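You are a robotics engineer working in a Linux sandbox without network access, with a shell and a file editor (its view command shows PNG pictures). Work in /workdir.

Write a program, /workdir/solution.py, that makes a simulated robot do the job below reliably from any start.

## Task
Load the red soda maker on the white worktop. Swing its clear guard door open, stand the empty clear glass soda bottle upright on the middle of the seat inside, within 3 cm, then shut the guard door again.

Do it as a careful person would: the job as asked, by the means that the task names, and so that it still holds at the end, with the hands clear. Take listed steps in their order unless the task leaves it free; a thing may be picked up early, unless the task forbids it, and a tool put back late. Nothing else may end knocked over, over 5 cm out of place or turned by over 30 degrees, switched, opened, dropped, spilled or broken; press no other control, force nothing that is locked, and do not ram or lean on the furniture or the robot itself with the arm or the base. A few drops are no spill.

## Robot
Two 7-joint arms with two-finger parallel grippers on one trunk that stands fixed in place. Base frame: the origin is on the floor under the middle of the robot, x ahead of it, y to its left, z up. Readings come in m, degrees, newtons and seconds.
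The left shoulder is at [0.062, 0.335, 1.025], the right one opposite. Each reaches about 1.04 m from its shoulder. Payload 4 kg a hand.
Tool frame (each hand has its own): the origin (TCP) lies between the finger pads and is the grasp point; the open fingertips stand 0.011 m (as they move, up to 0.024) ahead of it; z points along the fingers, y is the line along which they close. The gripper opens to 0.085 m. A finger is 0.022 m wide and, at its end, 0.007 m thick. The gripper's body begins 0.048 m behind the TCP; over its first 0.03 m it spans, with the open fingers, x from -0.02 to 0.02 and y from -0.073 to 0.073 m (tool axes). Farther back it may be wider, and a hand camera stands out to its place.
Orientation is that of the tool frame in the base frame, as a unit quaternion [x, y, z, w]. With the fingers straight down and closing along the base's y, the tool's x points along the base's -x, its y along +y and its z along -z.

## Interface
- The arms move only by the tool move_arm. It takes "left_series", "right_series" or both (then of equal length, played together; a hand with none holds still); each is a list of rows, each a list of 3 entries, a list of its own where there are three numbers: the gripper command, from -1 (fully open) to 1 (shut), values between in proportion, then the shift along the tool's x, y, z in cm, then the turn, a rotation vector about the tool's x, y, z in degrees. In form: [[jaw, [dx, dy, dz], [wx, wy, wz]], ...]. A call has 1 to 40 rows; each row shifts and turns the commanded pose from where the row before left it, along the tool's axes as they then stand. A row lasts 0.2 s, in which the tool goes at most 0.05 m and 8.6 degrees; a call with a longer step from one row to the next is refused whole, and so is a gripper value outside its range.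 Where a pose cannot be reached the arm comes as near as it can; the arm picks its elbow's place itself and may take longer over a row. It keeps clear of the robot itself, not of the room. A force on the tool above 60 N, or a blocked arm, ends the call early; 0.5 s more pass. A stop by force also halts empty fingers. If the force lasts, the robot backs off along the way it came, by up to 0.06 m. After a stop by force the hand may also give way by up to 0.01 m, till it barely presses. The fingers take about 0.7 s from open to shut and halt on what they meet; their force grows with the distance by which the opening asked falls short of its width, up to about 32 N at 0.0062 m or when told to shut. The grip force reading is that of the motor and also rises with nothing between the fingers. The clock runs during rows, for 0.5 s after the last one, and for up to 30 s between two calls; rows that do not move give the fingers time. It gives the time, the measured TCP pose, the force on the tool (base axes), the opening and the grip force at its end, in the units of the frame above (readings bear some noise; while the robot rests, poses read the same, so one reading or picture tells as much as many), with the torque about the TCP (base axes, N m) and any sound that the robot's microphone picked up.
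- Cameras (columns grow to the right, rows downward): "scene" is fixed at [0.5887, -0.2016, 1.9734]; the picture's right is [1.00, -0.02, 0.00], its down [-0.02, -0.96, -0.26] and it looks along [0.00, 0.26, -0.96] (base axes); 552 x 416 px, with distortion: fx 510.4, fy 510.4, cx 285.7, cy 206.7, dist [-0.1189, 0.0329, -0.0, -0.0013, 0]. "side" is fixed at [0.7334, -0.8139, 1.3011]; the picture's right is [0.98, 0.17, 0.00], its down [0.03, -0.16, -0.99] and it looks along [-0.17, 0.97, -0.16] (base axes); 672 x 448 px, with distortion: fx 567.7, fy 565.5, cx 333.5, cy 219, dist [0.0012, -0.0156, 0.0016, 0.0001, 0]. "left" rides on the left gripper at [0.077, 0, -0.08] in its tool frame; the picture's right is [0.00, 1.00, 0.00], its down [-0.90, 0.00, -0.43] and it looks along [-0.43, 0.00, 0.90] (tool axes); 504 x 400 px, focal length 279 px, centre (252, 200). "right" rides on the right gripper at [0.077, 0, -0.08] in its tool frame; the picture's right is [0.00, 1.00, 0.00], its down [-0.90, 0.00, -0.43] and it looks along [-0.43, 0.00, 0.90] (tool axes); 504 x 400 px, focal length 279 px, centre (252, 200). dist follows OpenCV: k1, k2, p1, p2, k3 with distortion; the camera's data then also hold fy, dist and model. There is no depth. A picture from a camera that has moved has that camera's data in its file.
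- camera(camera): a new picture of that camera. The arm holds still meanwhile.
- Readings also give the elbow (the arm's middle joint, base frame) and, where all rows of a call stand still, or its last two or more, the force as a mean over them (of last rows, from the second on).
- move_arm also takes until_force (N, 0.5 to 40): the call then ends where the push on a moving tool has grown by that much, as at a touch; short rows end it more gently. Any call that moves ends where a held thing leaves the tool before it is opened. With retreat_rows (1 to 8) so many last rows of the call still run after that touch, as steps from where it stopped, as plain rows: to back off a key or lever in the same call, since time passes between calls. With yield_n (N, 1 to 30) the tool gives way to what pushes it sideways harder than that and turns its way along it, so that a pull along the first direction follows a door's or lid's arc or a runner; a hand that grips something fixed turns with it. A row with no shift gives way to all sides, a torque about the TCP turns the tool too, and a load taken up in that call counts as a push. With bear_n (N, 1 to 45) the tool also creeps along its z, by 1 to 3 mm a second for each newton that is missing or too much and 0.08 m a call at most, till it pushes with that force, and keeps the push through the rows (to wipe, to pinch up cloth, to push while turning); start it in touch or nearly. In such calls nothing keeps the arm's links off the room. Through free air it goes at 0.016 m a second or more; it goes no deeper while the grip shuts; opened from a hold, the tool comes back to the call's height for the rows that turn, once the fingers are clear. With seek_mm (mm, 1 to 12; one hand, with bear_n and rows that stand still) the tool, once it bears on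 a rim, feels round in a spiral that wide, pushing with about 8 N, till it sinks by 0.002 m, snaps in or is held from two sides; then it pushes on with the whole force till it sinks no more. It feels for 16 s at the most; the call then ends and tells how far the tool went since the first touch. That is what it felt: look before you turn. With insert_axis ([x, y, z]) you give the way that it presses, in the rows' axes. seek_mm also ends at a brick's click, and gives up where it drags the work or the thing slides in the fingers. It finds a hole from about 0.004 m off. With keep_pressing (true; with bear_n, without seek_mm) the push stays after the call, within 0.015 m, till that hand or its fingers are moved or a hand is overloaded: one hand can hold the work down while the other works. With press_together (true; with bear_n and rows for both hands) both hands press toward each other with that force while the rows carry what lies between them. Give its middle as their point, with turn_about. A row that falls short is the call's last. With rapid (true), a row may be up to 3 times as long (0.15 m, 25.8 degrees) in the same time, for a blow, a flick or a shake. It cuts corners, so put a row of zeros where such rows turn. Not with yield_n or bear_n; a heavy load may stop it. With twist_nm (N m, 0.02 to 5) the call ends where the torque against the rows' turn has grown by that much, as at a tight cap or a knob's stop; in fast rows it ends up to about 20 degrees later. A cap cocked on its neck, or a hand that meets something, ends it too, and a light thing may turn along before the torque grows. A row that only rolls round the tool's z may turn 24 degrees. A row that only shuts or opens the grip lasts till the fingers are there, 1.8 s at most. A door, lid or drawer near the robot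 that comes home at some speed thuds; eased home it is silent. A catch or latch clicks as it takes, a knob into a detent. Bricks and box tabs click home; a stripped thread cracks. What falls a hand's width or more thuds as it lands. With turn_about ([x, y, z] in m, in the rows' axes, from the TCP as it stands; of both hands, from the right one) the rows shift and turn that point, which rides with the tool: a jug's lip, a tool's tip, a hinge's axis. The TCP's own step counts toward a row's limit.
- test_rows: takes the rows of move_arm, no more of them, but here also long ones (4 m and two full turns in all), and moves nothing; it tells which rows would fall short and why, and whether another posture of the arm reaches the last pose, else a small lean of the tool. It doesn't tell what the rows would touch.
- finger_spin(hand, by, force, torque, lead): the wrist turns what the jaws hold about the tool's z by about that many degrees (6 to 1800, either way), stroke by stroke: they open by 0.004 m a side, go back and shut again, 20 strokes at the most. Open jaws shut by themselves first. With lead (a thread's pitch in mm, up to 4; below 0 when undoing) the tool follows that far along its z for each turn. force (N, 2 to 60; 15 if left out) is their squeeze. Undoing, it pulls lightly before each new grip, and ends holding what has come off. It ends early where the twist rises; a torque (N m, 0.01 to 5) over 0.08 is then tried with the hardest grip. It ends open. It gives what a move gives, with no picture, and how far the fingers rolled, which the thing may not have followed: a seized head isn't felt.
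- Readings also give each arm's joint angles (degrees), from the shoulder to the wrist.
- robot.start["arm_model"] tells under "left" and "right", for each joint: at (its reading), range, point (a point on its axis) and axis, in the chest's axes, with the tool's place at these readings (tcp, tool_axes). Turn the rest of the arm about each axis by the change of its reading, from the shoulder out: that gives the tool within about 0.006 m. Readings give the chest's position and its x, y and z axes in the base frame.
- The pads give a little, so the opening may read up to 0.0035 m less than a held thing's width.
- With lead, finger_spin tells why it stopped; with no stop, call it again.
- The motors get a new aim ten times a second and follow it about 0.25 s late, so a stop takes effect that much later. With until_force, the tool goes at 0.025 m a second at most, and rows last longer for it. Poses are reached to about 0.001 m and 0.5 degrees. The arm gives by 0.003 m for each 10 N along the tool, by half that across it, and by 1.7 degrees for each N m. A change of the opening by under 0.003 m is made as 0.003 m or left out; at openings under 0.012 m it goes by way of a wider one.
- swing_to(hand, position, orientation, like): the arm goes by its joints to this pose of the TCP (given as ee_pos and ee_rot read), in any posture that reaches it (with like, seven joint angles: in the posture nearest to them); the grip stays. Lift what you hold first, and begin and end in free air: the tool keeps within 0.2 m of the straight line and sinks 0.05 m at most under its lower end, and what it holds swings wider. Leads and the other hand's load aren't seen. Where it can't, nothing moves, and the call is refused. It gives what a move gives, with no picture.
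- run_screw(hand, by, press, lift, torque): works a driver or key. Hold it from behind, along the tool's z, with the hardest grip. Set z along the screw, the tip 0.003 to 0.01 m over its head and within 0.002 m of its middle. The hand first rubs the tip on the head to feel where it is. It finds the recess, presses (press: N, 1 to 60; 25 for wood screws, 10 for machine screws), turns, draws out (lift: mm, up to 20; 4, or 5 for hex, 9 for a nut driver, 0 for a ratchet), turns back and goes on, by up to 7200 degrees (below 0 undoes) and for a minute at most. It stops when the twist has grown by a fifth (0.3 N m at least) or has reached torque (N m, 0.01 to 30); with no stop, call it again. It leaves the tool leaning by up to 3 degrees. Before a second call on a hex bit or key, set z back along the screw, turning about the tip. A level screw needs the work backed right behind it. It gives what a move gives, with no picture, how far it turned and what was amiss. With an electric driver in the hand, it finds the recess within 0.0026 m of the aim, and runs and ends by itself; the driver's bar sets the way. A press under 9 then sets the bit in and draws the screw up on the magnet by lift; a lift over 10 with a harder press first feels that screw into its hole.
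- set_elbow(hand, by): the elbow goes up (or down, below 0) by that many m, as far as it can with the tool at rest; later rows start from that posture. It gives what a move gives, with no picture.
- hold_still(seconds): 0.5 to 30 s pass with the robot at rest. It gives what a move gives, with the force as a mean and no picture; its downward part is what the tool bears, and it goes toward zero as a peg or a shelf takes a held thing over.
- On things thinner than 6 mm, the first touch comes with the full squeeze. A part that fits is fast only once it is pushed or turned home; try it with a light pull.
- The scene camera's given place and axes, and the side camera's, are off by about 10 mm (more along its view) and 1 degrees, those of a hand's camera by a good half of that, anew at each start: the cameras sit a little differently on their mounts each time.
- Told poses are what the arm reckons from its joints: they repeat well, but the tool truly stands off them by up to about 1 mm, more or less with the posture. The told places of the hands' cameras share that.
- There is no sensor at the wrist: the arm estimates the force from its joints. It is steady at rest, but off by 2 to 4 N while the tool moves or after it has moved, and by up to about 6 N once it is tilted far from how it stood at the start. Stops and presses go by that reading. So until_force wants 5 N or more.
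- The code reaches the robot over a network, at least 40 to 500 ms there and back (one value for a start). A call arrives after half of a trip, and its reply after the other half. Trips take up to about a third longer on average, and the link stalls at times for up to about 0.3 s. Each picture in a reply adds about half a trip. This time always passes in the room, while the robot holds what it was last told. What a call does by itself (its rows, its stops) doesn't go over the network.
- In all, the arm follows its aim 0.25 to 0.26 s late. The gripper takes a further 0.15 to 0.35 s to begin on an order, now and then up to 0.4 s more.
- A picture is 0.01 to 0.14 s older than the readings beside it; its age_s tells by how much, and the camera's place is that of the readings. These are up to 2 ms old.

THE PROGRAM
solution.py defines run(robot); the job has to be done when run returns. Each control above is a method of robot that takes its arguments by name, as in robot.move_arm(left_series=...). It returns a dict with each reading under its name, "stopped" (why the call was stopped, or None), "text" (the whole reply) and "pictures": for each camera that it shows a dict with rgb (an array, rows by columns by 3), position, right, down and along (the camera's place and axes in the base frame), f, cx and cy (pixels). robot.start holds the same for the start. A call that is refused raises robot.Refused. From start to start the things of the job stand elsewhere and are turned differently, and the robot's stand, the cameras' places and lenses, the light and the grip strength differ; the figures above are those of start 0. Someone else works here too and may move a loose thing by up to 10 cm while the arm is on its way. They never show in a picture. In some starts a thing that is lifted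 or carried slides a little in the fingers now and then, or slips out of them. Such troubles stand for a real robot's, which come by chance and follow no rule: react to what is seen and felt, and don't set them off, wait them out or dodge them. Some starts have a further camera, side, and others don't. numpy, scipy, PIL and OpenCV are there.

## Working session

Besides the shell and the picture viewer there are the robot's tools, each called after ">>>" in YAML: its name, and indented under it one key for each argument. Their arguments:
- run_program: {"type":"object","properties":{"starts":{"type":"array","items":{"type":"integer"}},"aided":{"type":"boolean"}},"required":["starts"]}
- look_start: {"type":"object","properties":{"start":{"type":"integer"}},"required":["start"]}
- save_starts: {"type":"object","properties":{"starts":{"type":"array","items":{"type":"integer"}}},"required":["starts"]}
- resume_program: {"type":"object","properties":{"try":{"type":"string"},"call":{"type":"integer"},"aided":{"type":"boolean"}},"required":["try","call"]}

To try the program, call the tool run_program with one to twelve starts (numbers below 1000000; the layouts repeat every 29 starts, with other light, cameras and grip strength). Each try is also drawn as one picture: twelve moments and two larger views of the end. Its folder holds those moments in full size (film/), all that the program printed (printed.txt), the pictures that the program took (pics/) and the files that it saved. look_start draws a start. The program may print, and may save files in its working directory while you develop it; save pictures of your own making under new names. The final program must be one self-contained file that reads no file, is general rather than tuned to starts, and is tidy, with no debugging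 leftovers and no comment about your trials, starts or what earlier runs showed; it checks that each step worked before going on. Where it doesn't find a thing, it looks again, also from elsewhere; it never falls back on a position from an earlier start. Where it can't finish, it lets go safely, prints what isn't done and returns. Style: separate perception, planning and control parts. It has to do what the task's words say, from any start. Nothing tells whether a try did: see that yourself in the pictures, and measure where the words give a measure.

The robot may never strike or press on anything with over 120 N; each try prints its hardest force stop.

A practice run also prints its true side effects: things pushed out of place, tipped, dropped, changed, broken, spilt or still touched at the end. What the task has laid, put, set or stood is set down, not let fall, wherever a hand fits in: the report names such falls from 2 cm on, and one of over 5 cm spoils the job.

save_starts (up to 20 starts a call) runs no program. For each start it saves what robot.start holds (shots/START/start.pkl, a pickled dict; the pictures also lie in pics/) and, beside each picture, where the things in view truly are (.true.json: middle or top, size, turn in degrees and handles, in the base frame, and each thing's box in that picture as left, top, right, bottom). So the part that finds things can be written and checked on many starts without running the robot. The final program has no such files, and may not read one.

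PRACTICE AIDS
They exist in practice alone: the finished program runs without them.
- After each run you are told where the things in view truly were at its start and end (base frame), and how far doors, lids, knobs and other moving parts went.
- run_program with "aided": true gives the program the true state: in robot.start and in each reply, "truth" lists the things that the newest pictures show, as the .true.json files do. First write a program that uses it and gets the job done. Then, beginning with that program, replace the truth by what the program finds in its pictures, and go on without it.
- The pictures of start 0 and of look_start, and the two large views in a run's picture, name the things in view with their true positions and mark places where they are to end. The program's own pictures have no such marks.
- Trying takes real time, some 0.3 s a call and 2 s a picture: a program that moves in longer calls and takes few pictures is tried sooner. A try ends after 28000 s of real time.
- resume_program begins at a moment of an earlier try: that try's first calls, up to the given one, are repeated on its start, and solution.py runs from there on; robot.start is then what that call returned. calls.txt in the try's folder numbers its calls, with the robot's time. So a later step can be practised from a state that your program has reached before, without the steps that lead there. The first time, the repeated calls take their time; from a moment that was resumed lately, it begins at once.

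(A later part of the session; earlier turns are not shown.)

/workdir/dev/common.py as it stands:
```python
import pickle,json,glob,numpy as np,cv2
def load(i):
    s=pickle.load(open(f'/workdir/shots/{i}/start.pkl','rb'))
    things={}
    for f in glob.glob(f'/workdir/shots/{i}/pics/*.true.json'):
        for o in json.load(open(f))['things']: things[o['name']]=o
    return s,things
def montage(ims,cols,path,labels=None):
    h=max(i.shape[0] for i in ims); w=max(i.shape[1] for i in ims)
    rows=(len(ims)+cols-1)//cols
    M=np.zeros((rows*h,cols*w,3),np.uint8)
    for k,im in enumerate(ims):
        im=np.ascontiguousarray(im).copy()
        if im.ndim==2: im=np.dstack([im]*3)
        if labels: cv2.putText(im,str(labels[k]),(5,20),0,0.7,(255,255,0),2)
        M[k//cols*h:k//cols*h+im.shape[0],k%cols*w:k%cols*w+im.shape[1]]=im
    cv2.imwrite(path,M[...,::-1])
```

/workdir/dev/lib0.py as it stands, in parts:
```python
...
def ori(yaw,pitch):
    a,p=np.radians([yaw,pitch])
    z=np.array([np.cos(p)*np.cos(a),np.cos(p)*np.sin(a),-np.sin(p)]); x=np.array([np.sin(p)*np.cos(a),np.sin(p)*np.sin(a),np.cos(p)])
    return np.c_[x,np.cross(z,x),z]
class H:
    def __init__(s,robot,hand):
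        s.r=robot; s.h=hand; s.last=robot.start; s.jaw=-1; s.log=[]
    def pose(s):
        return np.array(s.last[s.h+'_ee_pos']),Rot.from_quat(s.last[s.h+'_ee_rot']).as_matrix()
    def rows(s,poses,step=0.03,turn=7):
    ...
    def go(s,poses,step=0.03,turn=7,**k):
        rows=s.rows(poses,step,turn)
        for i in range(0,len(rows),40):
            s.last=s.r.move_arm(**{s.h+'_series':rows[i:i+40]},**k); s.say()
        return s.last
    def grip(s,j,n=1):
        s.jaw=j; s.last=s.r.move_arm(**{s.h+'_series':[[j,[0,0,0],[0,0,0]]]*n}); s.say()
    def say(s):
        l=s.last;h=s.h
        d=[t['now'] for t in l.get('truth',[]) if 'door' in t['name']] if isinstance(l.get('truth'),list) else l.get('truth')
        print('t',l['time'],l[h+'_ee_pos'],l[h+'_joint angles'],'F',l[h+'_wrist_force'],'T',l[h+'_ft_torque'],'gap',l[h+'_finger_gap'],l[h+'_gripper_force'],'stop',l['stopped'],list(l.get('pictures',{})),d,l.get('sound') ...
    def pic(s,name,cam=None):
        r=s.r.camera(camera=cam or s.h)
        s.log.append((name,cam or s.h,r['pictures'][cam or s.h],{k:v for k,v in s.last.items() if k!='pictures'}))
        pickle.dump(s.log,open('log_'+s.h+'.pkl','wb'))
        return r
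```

View /workdir/view/a.png

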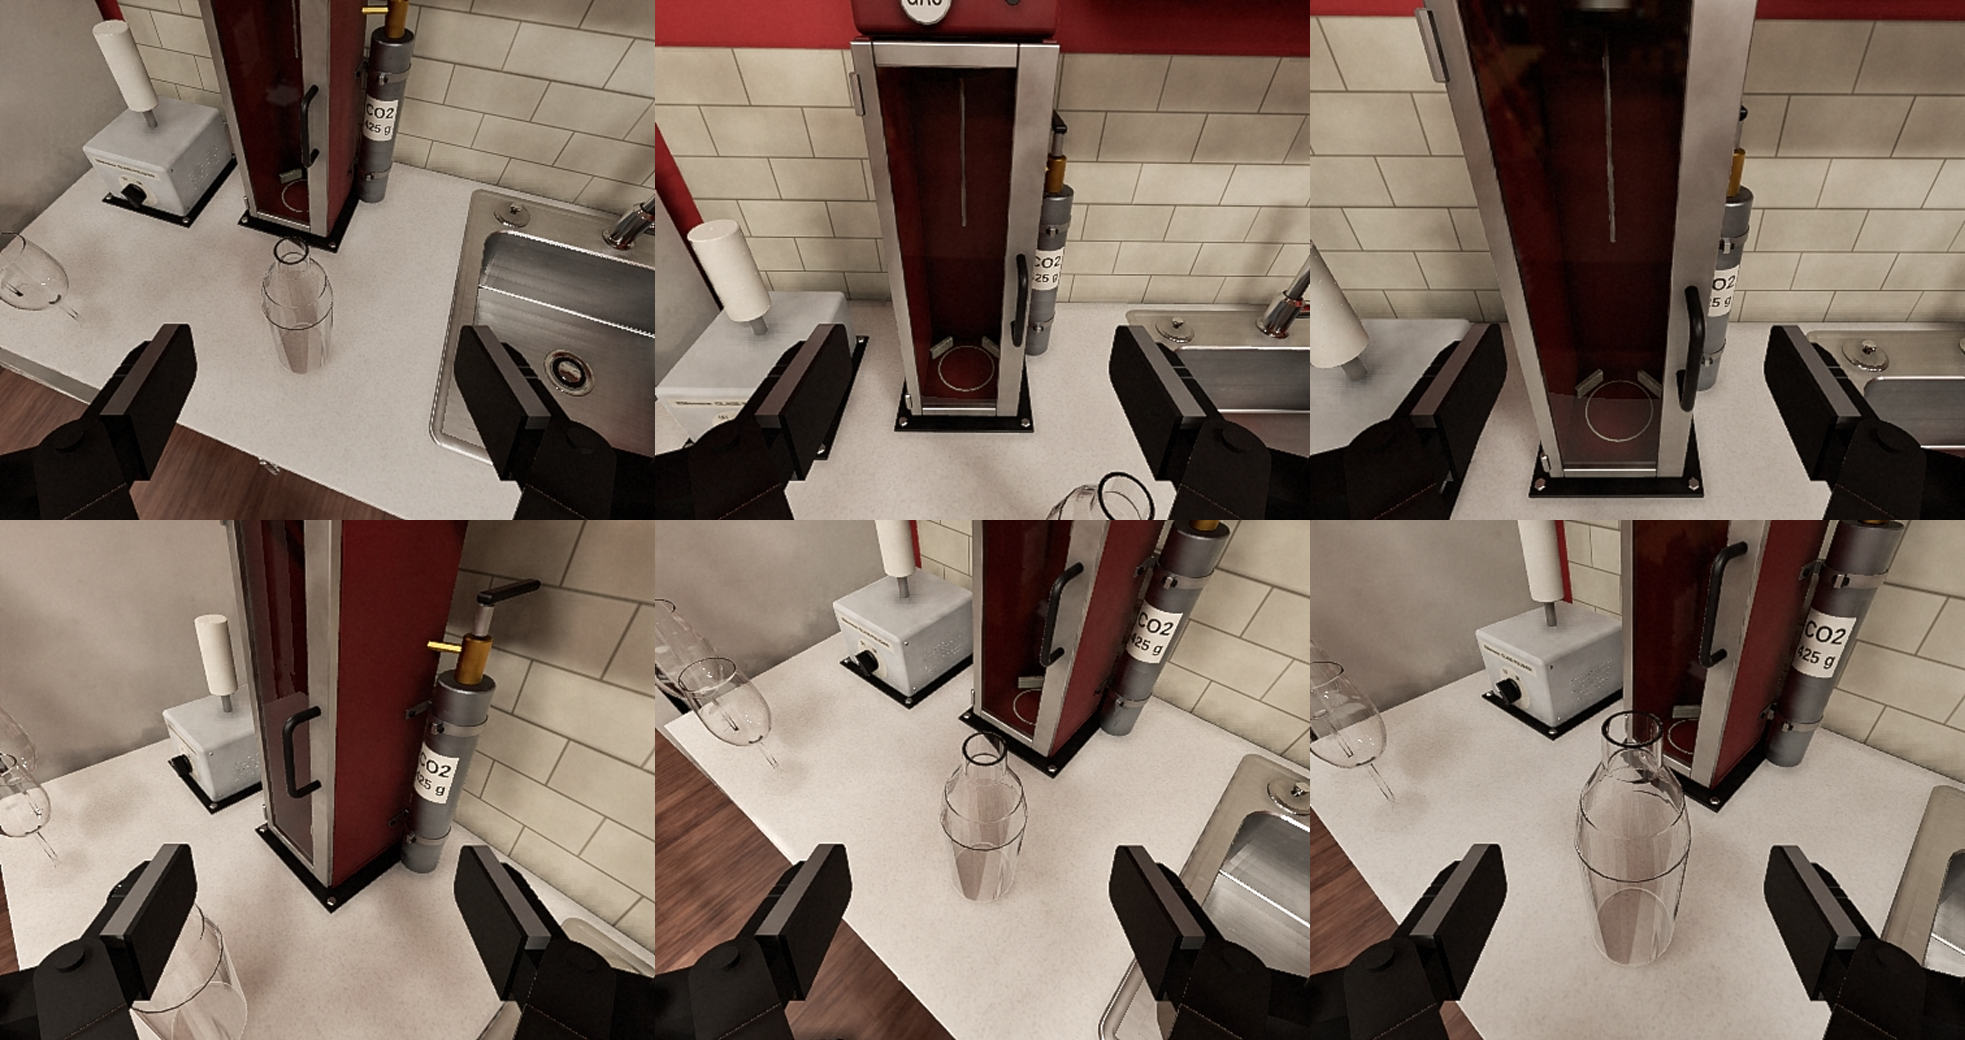

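View /workdir/view/b.png

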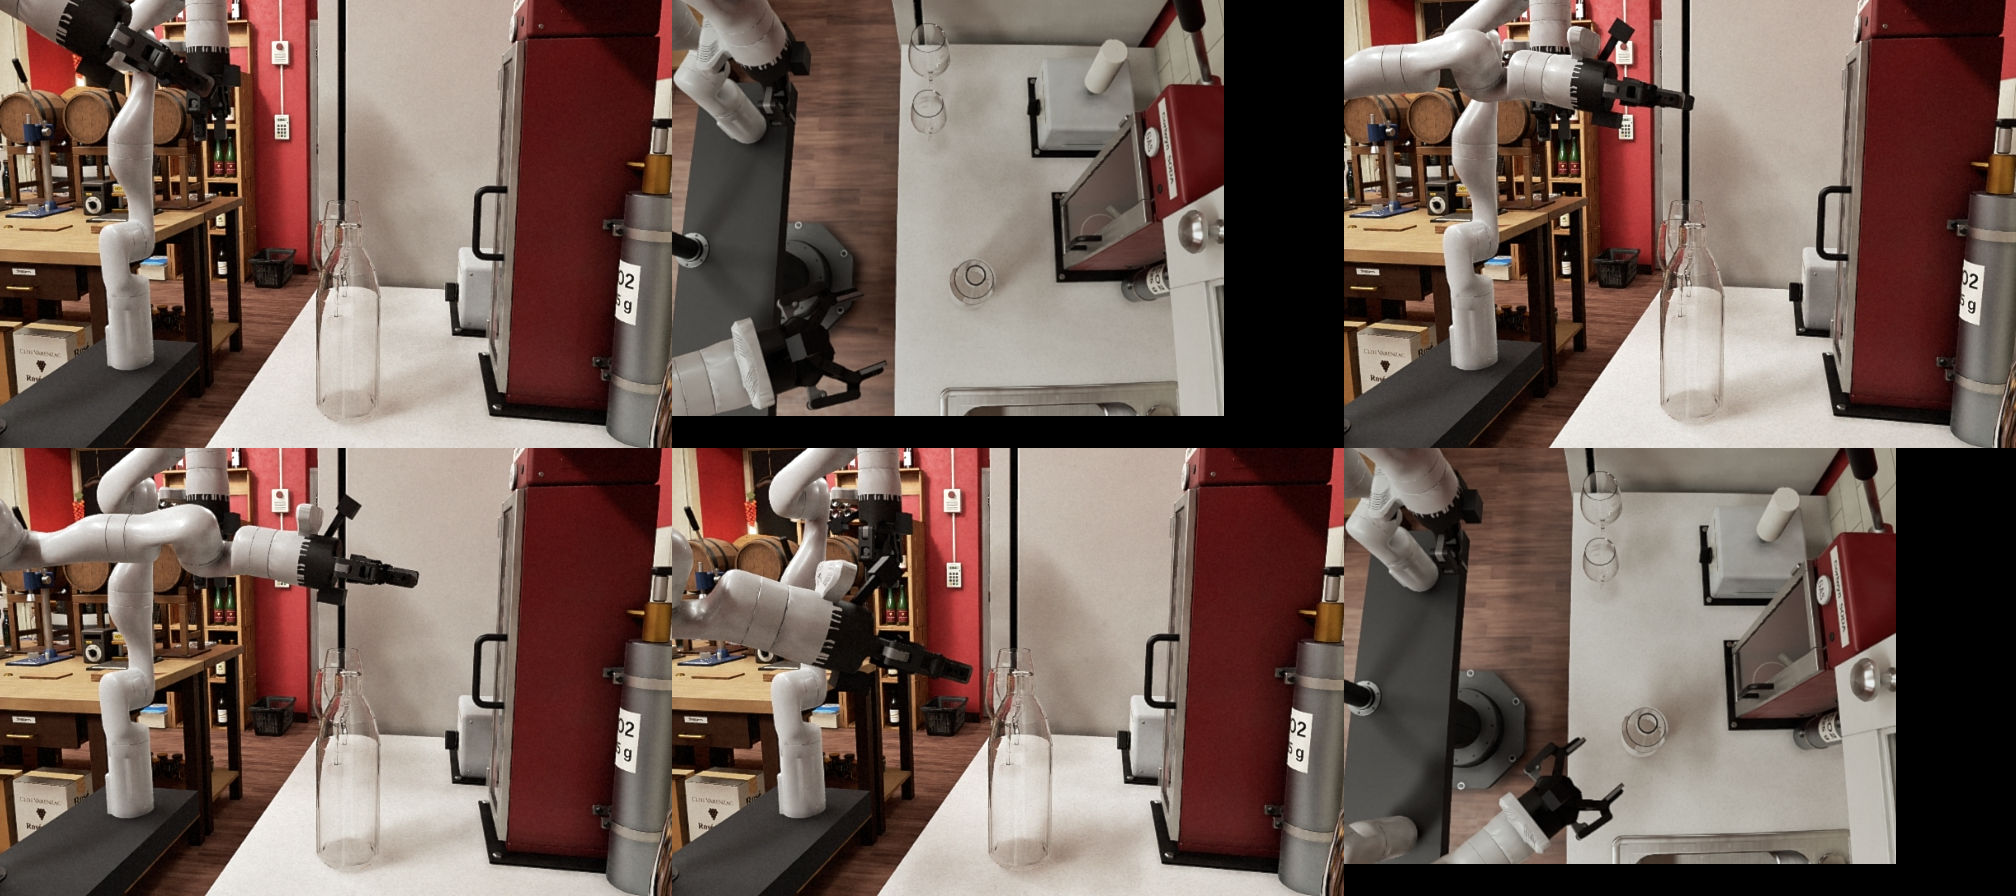

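```bash
cd /workdir
python3 - <<'E'
s=open('/workdir/dev/lib0.py').read()
s=s.replace("s.log=[]","s.log=[]; s.mv=[]; s.chunk=40")
s=s.replace("""        for i in range(0,len(rows),40):
            s.last=s.r.move_arm(**{s.h+'_series':rows[i:i+40]},**k); s.say()""","""        for i in range(0,len(rows),s.chunk):
            b=s.last
            s.last=s.r.move_arm(**{s.h+'_series':rows[i:i+s.chunk]},**k); s.say()
            s.mv.append(({k:v for k,v in b.items() if k!='pictures'},rows[i:i+s.chunk],{k:v for k,v in s.last.items() if k!='pictures'}))
            pickle.dump(s.mv,open('mv_'+s.h+'.pkl','wb'))
            if s.last['stopped']: break""")
s=s.replace("list(l.get('pictures',{})),d,l.get('sound'))","d,[(k,v) for k,v in l.items() if not k.startswith(('left_','right_','chest','truth','text','time','stopped','pictures'))])")
s=s.replace("    def say(s):","""    def swing(s,p,R,like=None):
        k={} if like is None else {'like':like}
        s.last=s.r.swing_to(hand=s.h,position=list(p),orientation=list(Rot.from_matrix(R).as_quat()),**k); s.say()
    def say(s):""")
s=s.replace("{k:v for k,v in s.last.items() if k!='pictures'}))\n        pickle.dump(s.log","dict({k:v for k,v in s.last.items() if k!='pictures'},truth=r.get('truth'))))\n        pickle.dump(s.log")
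open('/workdir/dev/lib0.py','w').write(s)
E
cat dev/lib0.py > solution.py; cat >> solution.py <<'E'
def run(robot):
    T={t['name']:t for t in robot.start['truth']}
    piv=np.array(T['soda maker guard door']['pivot']); hd=np.array(T['soda maker guard door']['handles'][0]); b=np.array(T['soda bottle']['centre']); seat=np.array(T['soda maker cabin']['top'])
    h=H(robot,'right'); h.chunk=8
    h.go([([0.5,-0.2,1.33],ori(20,30))]); h.pic('a')
    R=ori(15,25)
    def hp(a):
        p=piv+Rot.from_euler('z',-a,degrees=True).apply(hd-piv); p[2]=1.175; return p
    h.go([(hp(0)-0.15*R[:,2],R)]); h.pic('b')
    h.jaw=0
    h.go([(hp(0)-0.06*R[:,2],R)]); h.pic('c')
    h.go([(hp(0)-0.008*R[:,2],R)],step=0.015); h.pic('d')
    h.grip(1); h.pic('e'); h.pic('e','side')
    for a0,a1 in [(0,3),(3,10),(10,30),(30,50),(50,70),(70,90),(90,105)]:
        P=[]
        for a in np.linspace(a0,a1,5)[1:]:
            R=ori(15-a*0.5,25); P.append((hp(a)-0.008*R[:,2],R))
        h.go(P); h.pic('o%d'%a1)
    h.pic('o','side');h.pic('o','scene')
    h.grip(0.3)
    p,R=h.pose()
    h.go([(p-0.08*R[:,2],R)]); h.pic('f')
    h.jaw=-1
    h.go([([0.55,-0.02,1.3],ori(0,20))]); h.pic('g')
    h.go([([0.68,-0.04,1.25],ori(10,10))]); h.pic('h')
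    h.go([([0.62,-0.15,1.27],ori(30,10))]); h.pic('i'); h.pic('i','side')
    R=ori(10,20); b[2]=1.145
    h.go([(b-0.12*R[:,2]+[0,0,0.04],R)]); h.pic('j')
    h.go([(b-0.06*R[:,2],R)]); h.pic('k')
    h.go([(b-0.004*R[:,2],R)],step=0.015); h.pic('l')
    h.grip(1); h.pic('m'); h.pic('m','side')
    h.go([(b-0.004*R[:,2]+[0,0,0.03],R)],step=0.015); h.pic('n')
    print(robot.hold_still(seconds=1)['right_wrist_force'])
    R=ori(5,20); s=seat+[0,0,0.245]
    h.go([([0.72,-0.06,s[2]],R)]); h.pic('p')
    h.go([([0.79,-0.01,s[2]],R)]); h.pic('q')
    h.go([(s-0.004*R[:,2],R)],step=0.015,until_force=8); h.pic('r'); h.pic('r','side')
    h.go([(s-0.004*R[:,2]-[0,0,0.015],R)],step=0.003,until_force=6); h.pic('s')
    h.grip(-0.3); h.pic('t')
    p,R=h.pose()
    h.go([(p-0.06*R[:,2],R)],step=0.015); h.pic('u')
    h.go([(p-0.2*R[:,2],R)]); h.pic('v'); h.pic('v','scene')
E
```

```text
(no output)
```

>>> run_program:
  starts: [13]
  aided: true

```text
start 13: the program ran to its end; ended at 68 s after 71 calls; force stops 0; side effects: none; picture: runs/005_start13/film.png
truly, at the start (base frame, m): soda maker guard door middle [0.833, -0.007, 1.16], turned to 0.0 degrees (shut 0.0, open 110.0); soda bottle middle [0.711, -0.269, 1.035], turned -102.0 degrees; soda maker cabin top [0.915, 0.0, 0.93], turned -90.0 degrees; spotted red wine glass middle [0.625, 0.162, 1.017], turned 15.0 degrees; spotted white wine glass middle [0.625, 0.032, 1.007], turned 143.0 degrees
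truly, at the end (base frame, m): soda maker guard door middle [0.804, -0.003, 1.16], turned to 20.2 degrees (shut 0.0, open 110.0); soda bottle middle [0.711, -0.269, 1.035], turned -103.0 degrees; soda maker cabin top [0.915, 0.0, 0.93], turned -90.0 degrees; spotted white wine glass middle [0.625, 0.032, 1.007], turned 143.0 degrees; soda maker gas key middle [0.836, 0.02, 1.416], slid to -0.0 (shut 0.0, open 0.003); spotted red wine glass middle [0.625, 0.162, 1.017], turned 15.0 degrees; soda maker head middle [0.915, 0.0, 1.404], slid to 0.0 (shut 0.0, open 0.179); gas cylinder valve middle [1.014, -0.115, 1.286], turned to 0.0 degrees (shut 0.0, open 90.0); soda maker clamp lever middle [0.852, 0.102, 1.529], turned to 0.0 degrees (shut 0.0, open 85.0)
truly, parts that move: soda maker guard door turns from 0 (shut) to 110 (open) degrees: 0 at the start, 0 to 56 on the way, 20.2 at the end; soda maker gas key slides from 0 (shut) to 3 (open) mm: -0 at the start, -0 to -0 on the way, -0 at the end; soda maker head slides from 0 (shut) to 179 (open) mm: 0 at the start, 0 to 0 on the way, 0 at the end; gas cylinder valve turns from 0 (shut) to 90 (open) degrees: 0 at the start, 0 to 0 on the way, 0 at the end; soda maker clamp lever turns from 0 (shut) to 85 (open) degrees: 0 at the start, 0 to 0 on the way, 0 at the end; polishing mop turns from 0 (shut) to 360 (open) degrees: 0 at the start, 0 to 0 on the way, 0 at the end; glass polisher power switch turns from 0 (shut) to 70 (open) degrees: 0 at the start, 0 to 0 on the way, 0 at the end; tap spout turns from 0 (shut) to 60 (open) degrees: 0 at the start, 0 to 0 on the way, 0 at the end
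.4, 0.0, 2.0] T [-0.32, 0.24, -0.14] gap 0.0 26.0 stop None [39.2] [("right joints allow a turn about the tool's z of", [160.0, -340.0])]
t 51.0 [0.7073, -0.2691, 1.1774] [-35.1, 17.5, -46.5, 106.5, 156.4, 10.4, -144.9] F [0.3, 0.3, 6.0] T [-0.32, 0.24, -0.41] gap 0.0 26.0 stop None [39.2] [("right joints allow a turn about the tool's z of", [160.0, -340.0])]
[0.2, 0.2, 6.2]
t 55.8 [0.7202, -0.0611, 1.1746] [22.4, 23.1, -15.0, 92.2, 96.7, 31.3, -103.7] F [1.2, -0.7, 1.6] T [-0.27, 0.12, -0.08] gap 0.0 25.5 stop None [39.2] [("right joints allow a turn about the tool's z of", [70.0, -280.0])]
t 57.6 [0.7927, -0.0935, 1.1764] [22.2, 32.2, -14.3, 78.6, 92.3, 39.9, -96.1] F [0.6, 0.4, 1.0] T [-0.33, 0.18, -0.48] gap 0.0 25.9 stop stopped in row 3 (right hand): the arm was blocked (hand on something outside); the commanded pose is now the measured one [6.0] [("right joints allow a turn about the tool's z of", [80.0, -270.0]), ('stops so far', 1)]
t 59.2 [0.7975, -0.0951, 1.1768] [22.2, 32.8, -14.1, 77.6, 91.9, 40.1, -95.1] F [0.6, 0.7, 1.4] T [-0.28, 0.42, -0.29] gap 0.0 25.6 stop stopped in row 1 (right hand): the force on the tool changed by as much as was asked; the commanded pose now lies on the row's line, as far along as the tool got [3.3] [("right joints allow a turn about the tool's z of", [80.0, -270.0]), ('stops so far', 1)]
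t 61.3 [0.8026, -0.0889, 1.1748] [22.3, 33.6, -14.2, 76.4, 91.7, 39.5, -94.4] F [0.2, -0.3, 0.8] T [-0.45, 0.23, -0.02] gap 0.0 25.8 stop stopped in row 5 (right hand): the force on the tool changed by as much as was asked; the commanded pose now lies on the row's line, as far along as the tool got [-0.0] [("right joints allow a turn about the tool's z of", [80.0, -270.0]), ('heard', 'click'), ('stops so far', 1)]
t 63.3 [0.8021, -0.1079, 1.1765] [20.5, 32.3, -13.8, 78.5, 92.9, 37.5, -95.4] F [-15.6, -19.4, 1.2] T [-0.14, 0.1, 0.7] gap 0.0529 0.1 stop None [-0.0] [("right joints allow a turn about the tool's z of", [80.0, -270.0]), ('stops so far', 1)]
t 65.1 [0.7472, -0.0883, 1.1939] [24.3, 26.8, -15.0, 84.2, 90.6, 42.5, -96.0] F [0.7, -3.3, -0.3] T [-0.38, 0.25, -0.16] gap 0.0548 0.0 stop None [18.8] [("right joints allow a turn about the tool's z of", [80.0, -270.0]), ('stops so far', 1)]
t 67.8 [0.6139, -0.0887, 1.2398] [29.6, 11.2, -18.9, 97.8, 84.3, 51.0, -95.9] F [0.3, -0.6, 2.1] T [-0.15, 0.27, -0.07] gap 0.0551 0.1 stop None [20.2] [("right joints allow a turn about the tool's z of", [70.0, -270.0]), ('stops so far', 1)]
```

```bash
cd /workdir; sed 's/("right joints allow[^)]*)//; s/stop None//; s/; the commanded.*\(got\|one\)//' runs/005_start13/printed.txt | cut -c1-260 | head -26; cd dev; python3 -c "
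from common import *
L=pickle.load(open('../runs/005_start13/log_right.pkl','rb'))
L2=[(n,p) for n,c,p,l in L if c=='right'][1:17]
montage([p['rgb'] for n,p in L2],4,'../view/a.png',[n for n,p in L2])
"
```

```text
t 2.3 [0.393, -0.1755, 1.2899] [10.0, 1.2, 6.7, 66.1, -26.2, 102.8, 120.9] F [-1.2, 1.3, 0.5] T [-0.41, -0.02, -0.43] gap 0.0851 0.1  [0.0] []
t 4.6 [0.4462, -0.1877, 1.3099] [3.1, -9.2, 9.1, 85.2, -38.3, 76.0, 86.0] F [0.4, -0.9, 0.8] T [-0.07, 0.1, -0.24] gap 0.0851 0.1  [0.0] []
t 6.8 [0.5005, -0.1997, 1.3311] [-12.1, -16.5, -13.8, 95.4, -27.1, 44.3, 26.3] F [-0.8, -0.2, 1.6] T [-0.17, 0.16, -0.26] gap 0.0851 0.0  [0.0] []
t 10.0 [0.6607, -0.0949, 1.2368] [7.0, 9.8, -23.0, 94.2, 53.2, 19.1, -54.5] F [0.0, -0.4, 1.3] T [-0.32, 0.06, -0.12] gap 0.0851 0.0  [0.0] []
t 12.1 [0.7402, -0.0754, 1.2005] [12.1, 21.4, -16.9, 85.6, 61.5, 16.3, -60.1] F [1.4, 1.0, 0.9] T [-0.37, 0.24, -0.3] gap 0.0422 0.1  [0.0] []
t 13.9 [0.7847, -0.0619, 1.1785] [13.8, 28.3, -15.2, 79.0, 62.5, 15.9, -60.0] F [0.7, -1.0, 1.6] T [-0.18, 0.26, -0.11] gap 0.0422 0.1  [0.0] []
t 15.8 [0.7848, -0.0633, 1.1787] [14.3, 28.2, -14.5, 79.1, 62.7, 16.0, -61.0] F [-0.5, -2.0, 1.2] T [-0.46, 0.55, -0.35] gap 0.0096 32.3  [0.0] []
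t 17.8 [0.7808, -0.062, 1.1788] [17.1, 27.6, -11.8, 79.6, 64.5, 17.1, -64.5] F [5.5, -2.6, 1.7] T [-0.11, 0.23, -0.37] gap 0.0096 33.2  [1.7] []
t 19.6 [0.7599, -0.0538, 1.1789] [22.0, 26.0, -9.5, 81.7, 69.8, 21.6, -73.5] F [0.5, -5.8, 0.1] T [0.23, -0.01, -0.35] gap 0.0096 32.8  [10.7] []
t 21.3 [0.7202, -0.0241, 1.1789] [35.5, 26.7, -5.3, 80.5, 74.0, 39.0, -86.9] F [-3.3, -7.2, 2.5] T [0.15, 0.18, -0.23] gap 0.0096 32.4  [30.8] []
t 23.0 [0.6923, 0.0203, 1.179] [45.4, 32.8, -4.7, 69.8, 70.6, 57.3, -89.3] F [-4.0, -5.3, 4.1] T [0.06, 0.25, -0.29] gap 0.0096 32.4  [52.1] []
t 24.4 [0.6892, 0.0285, 1.1791] [47.2, 34.9, -4.4, 66.0, 69.7, 61.4, -89.2] F [-6.5, -5.1, 3.3] T [0.0, 0.01, 0.1] gap 0.0096 32.8  [55.7] [('right hand out of reach, approached as far as the arm can', 'row 2 (row 2: the arm would meet the other arm; short by 
t 25.5 [0.6892, 0.0286, 1.1791] [47.2, 34.9, -4.4, 66.1, 69.7, 61.4, -89.2] F [-6.6, -5.1, 3.3] T [0.04, -0.05, 0.1] gap 0.0096 33.2  [55.7] [('right hand out of reach, approached as far as the arm can', 'row 1 (row 1: the arm would meet the other arm; short b
t 26.7 [0.6892, 0.0287, 1.1791] [47.2, 34.9, -4.4, 66.1, 69.7, 61.3, -89.1] F [-6.5, -5.1, 3.4] T [-0.04, 0.19, 0.17] gap 0.0096 33.3  [55.7] [('right hand out of reach, approached as far as the arm can', 'row 1 (row 1: the arm would meet the other arm; short 
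t 29.1 [0.6888, 0.0295, 1.1788] [47.2, 34.9, -4.4, 66.1, 69.6, 61.3, -89.3] F [0.6, -1.5, 2.3] T [-0.2, 0.36, 0.21] gap 0.0303 0.1  [56.0] []
t 30.1 [0.6888, 0.0294, 1.1789] [47.2, 34.9, -4.4, 66.1, 69.6, 61.3, -89.3] F [0.5, -1.5, 2.3] T [-0.2, 0.35, 0.21] gap 0.0303 0.0  [56.0] [('right hand out of reach, approached as far as the arm can', 'row 1 (row 1: the arm would meet the other arm; short by 
t 31.9 [0.6866, 0.0281, 1.1809] [47.2, 34.2, -4.4, 67.1, 69.8, 60.8, -89.4] F [1.1, -0.7, 1.5] T [-0.19, 0.39, -0.14] gap 0.0851 0.1  [56.0] [('right hand out of reach, approached as far as the arm can', 'row 1 (row 1: the arm would meet the other arm; short b
t 33.0 [0.6866, 0.0281, 1.181] [47.2, 34.2, -4.4, 67.1, 69.8, 60.8, -89.4] F [1.0, -0.7, 1.5] T [-0.2, 0.39, -0.14] gap 0.0851 0.1  [56.0] [('right hand out of reach, approached as far as the arm can', 'row 1 (row 1: the arm would meet the other arm; short by 
t 34.2 [0.6866, 0.0281, 1.181] [47.2, 34.2, -4.4, 67.1, 69.8, 60.8, -89.4] F [1.0, -0.8, 1.5] T [-0.2, 0.39, -0.14] gap 0.0851 0.0  [56.0] [('right hand out of reach, approached as far as the arm can', 'row 1 (row 1: the arm would meet the other arm; short by 
t 35.6 [0.6866, 0.0272, 1.1811] [47.1, 34.1, -4.4, 67.2, 69.8, 60.7, -89.4] F [0.7, -0.1, 1.6] T [-0.13, 0.43, -0.23] gap 0.0851 0.1  [56.0] [('right hand out of reach, approached as far as the arm can', 'row 1 (row 1: the arm would meet the other arm; short b
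t 36.5 [0.6866, 0.0274, 1.1812] [47.1, 34.1, -4.4, 67.2, 69.8, 60.7, -89.4] F [0.7, -0.1, 1.7] T [-0.12, 0.42, -0.22] gap 0.0851 0.1  [56.0] [('right hand out of reach, approached as far as the arm can', 'row 1 (row 1: the arm would meet the other arm; short b
t 37.6 [0.6866, 0.0274, 1.1812] [47.1, 34.1, -4.4, 67.2, 69.8, 60.7, -89.4] F [0.7, -0.1, 1.7] T [-0.12, 0.42, -0.22] gap 0.0851 0.0  [56.0] [('right hand out of reach, approached as far as the arm can', 'row 1 (row 1: the arm would meet the other arm; short b
t 38.6 [0.6866, 0.0274, 1.1812] [47.1, 34.1, -4.4, 67.2, 69.8, 60.7, -89.4] F [0.7, -0.1, 1.7] T [-0.13, 0.43, -0.23] gap 0.0851 0.2  [56.0] [('right hand out of reach, approached as far as the arm can', 'row 1 (row 1: the arm would meet the other arm; short b
t 41.9 [0.6954, -0.091, 1.168] [35.7, 20.4, 0.0, 93.9, 83.9, 35.2, -100.3] F [-0.2, -0.6, 2.0] T [-0.35, 0.19, -0.1] gap 0.0851 0.1  [39.2] []
t 44.4 [0.7027, -0.2096, 1.1543] [9.2, 14.1, -6.5, 108.0, 137.7, 14.6, -140.7] F [0.0, 1.9, 1.9] T [-0.36, 0.23, -0.28] gap 0.0851 0.0  [39.2] []
t 46.0 [0.7076, -0.2701, 1.1476] [-32.1, 19.5, -43.3, 109.7, 164.2, 15.3, -151.8] F [1.0, 0.1, 2.7] T [-0.45, 0.66, -0.26] gap 0.0851 0.1  [39.2] []
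```

View /workdir/view/a.png

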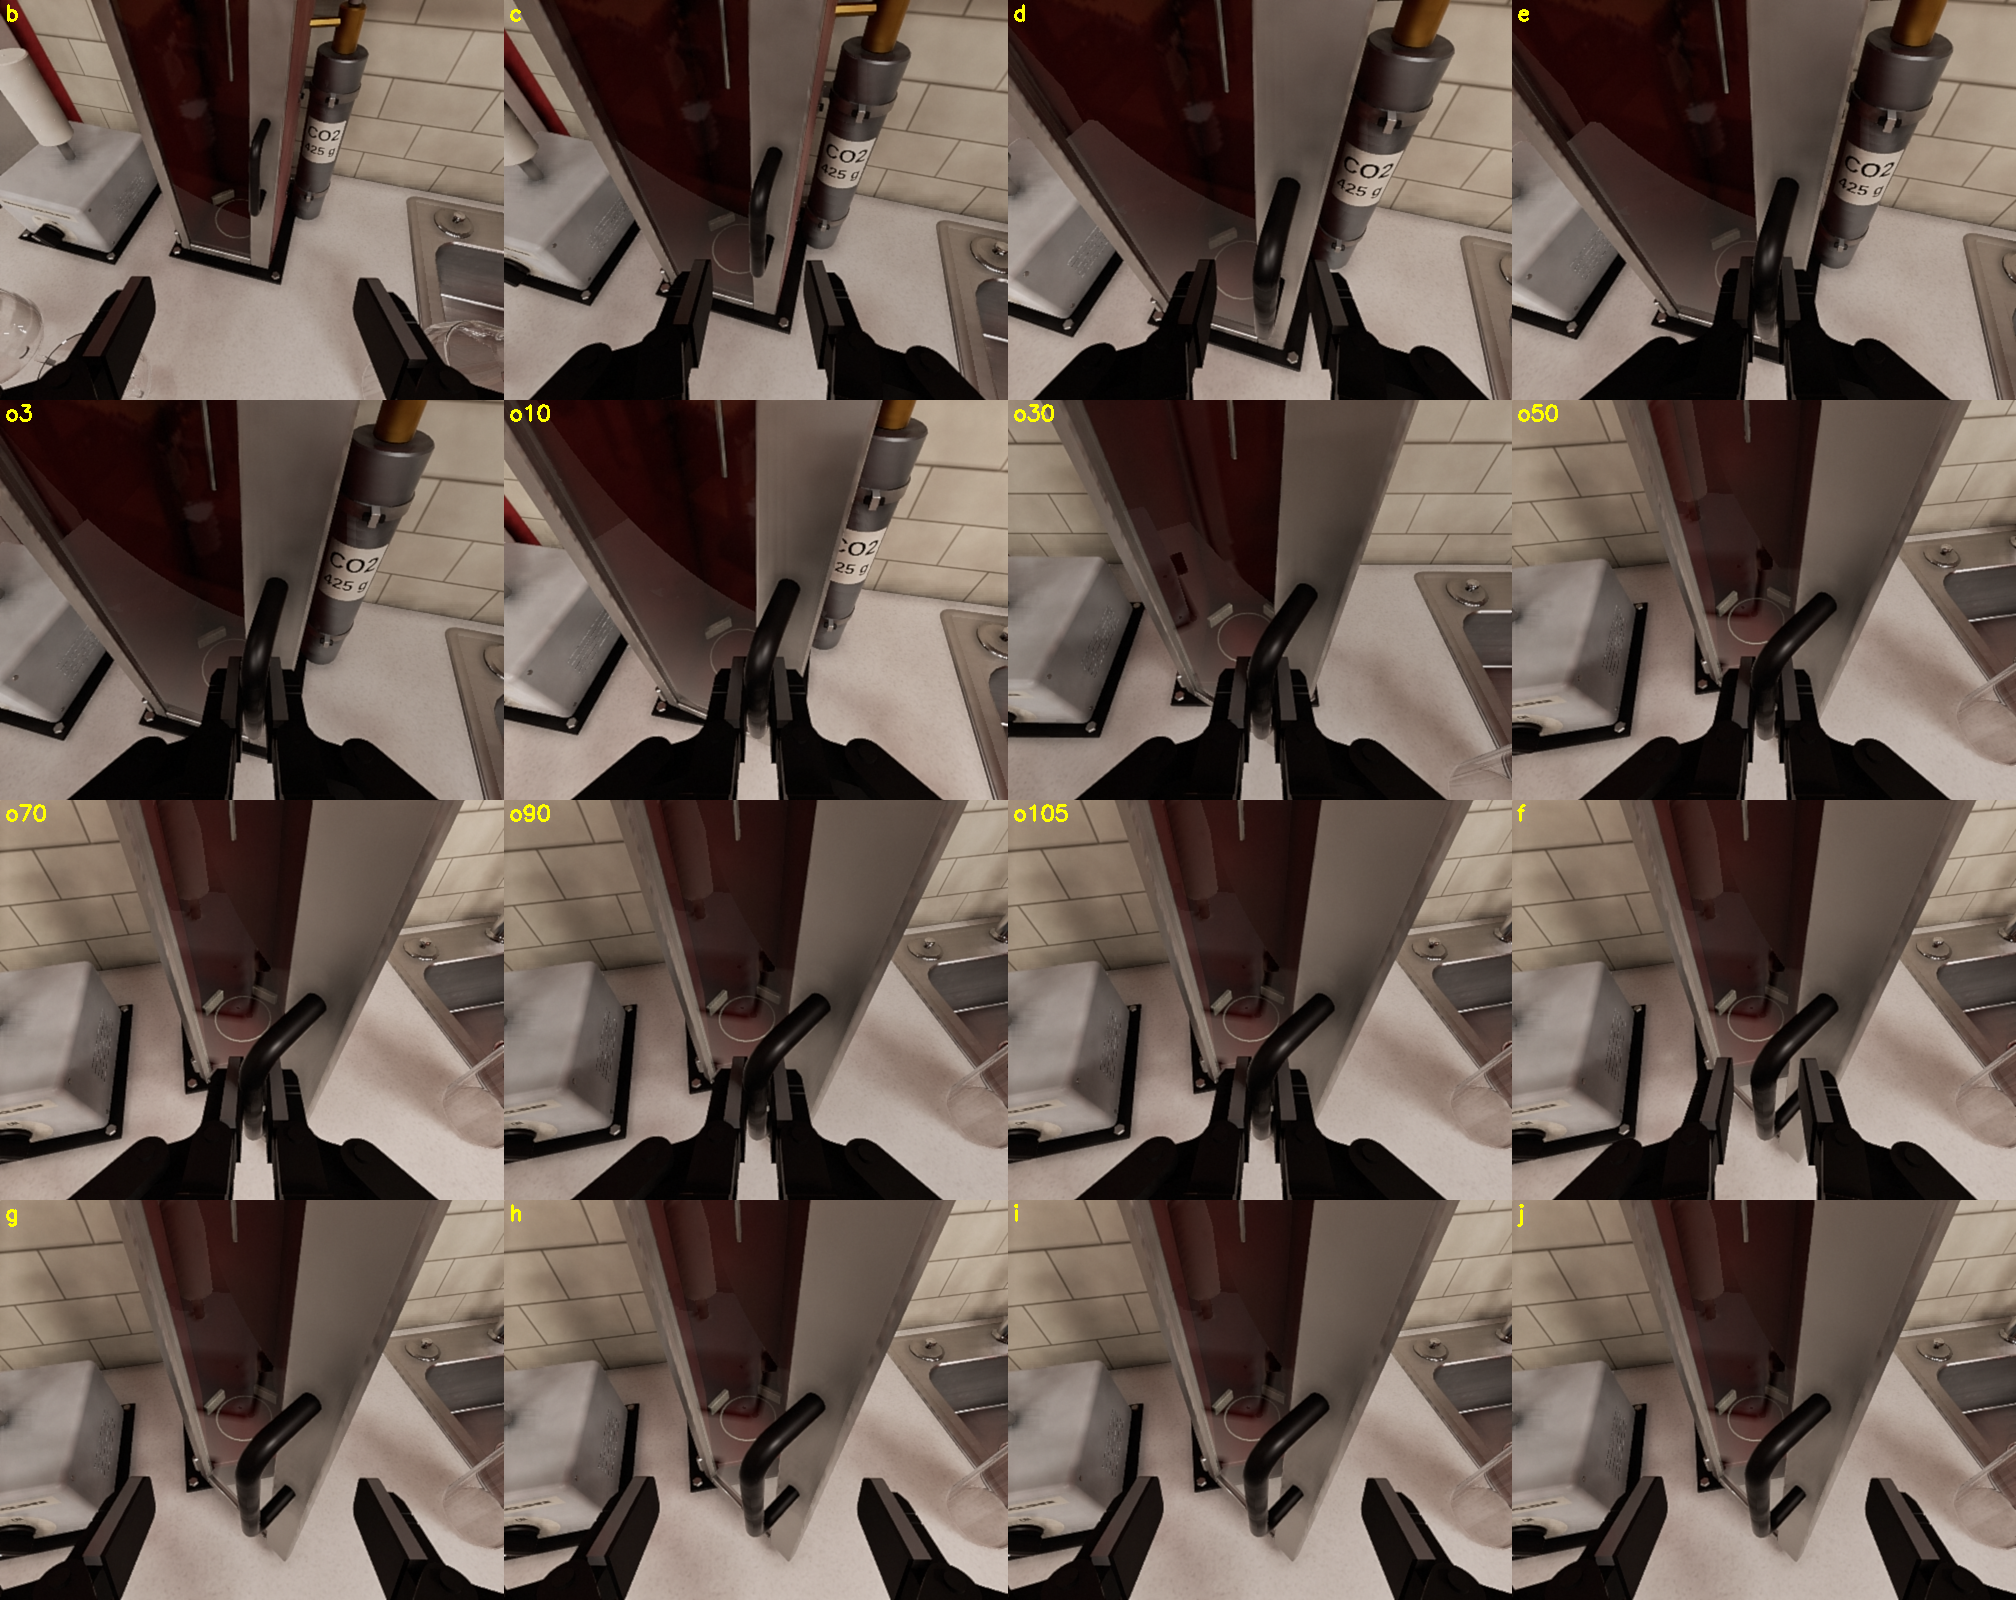

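```bash
cd /workdir; sed 's/("right joints allow[^)]*)//; s/stop None//; s/; the commanded.*\(got\|one\)//' runs/005_start13/printed.txt | cut -c1-200 | sed -n 26,31p; cd dev; python3 -c "
from common import *
L=pickle.load(open('../runs/005_start13/log_right.pkl','rb'))
L2=[(n,p) for n,c,p,l in L if n in 'klmn']
for n,c,p,l in L:
    if n in 'klmn': print(n,c,l['right_ee_pos'],[(t['centre'],t['tilt']) for t in l['truth'] if 'bottle' in t['name']])
montage([p['rgb'] for n,p in L2],3,'../view/a.png',[n for n,p in L2])
"
```

```text
t 46.0 [0.7076, -0.2701, 1.1476] [-32.1, 19.5, -43.3, 109.7, 164.2, 15.3, -151.8] F [1.0, 0.1, 2.7] T [-0.45, 0.66, -0.26] gap 0.0851 0.1  [39.2] []
t 48.6 [0.7073, -0.2703, 1.1479] [-32.2, 19.4, -43.4, 109.7, 164.2, 15.3, -151.7] F [-0.4, 0.0, 2.0] T [-0.32, 0.24, -0.14] gap 0.0 26.0  [39.2] []
t 51.0 [0.7073, -0.2691, 1.1774] [-35.1, 17.5, -46.5, 106.5, 156.4, 10.4, -144.9] F [0.3, 0.3, 6.0] T [-0.32, 0.24, -0.41] gap 0.0 26.0  [39.2] []
[0.2, 0.2, 6.2]
t 55.8 [0.7202, -0.0611, 1.1746] [22.4, 23.1, -15.0, 92.2, 96.7, 31.3, -103.7] F [1.2, -0.7, 1.6] T [-0.27, 0.12, -0.08] gap 0.0 25.5  [39.2] []
t 57.6 [0.7927, -0.0935, 1.1764] [22.2, 32.2, -14.3, 78.6, 92.3, 39.9, -96.1] F [0.6, 0.4, 1.0] T [-0.33, 0.18, -0.48] gap 0.0 25.9 stop stopped in row 3 (right hand): the arm was blocked (hand on som
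k right [0.6866, 0.0274, 1.1812] [([0.711, -0.269, 1.035], 0)]
l right [0.7076, -0.2701, 1.1476] [([0.725, -0.305, 1.04], 17)]
m right [0.7073, -0.2703, 1.1479] [([0.726, -0.283, 1.039], 9)]
m side [0.7073, -0.2703, 1.1479] [([0.726, -0.283, 1.039], 9)]
n right [0.7073, -0.2691, 1.1774] [([0.72, -0.278, 1.038], 6)]
```

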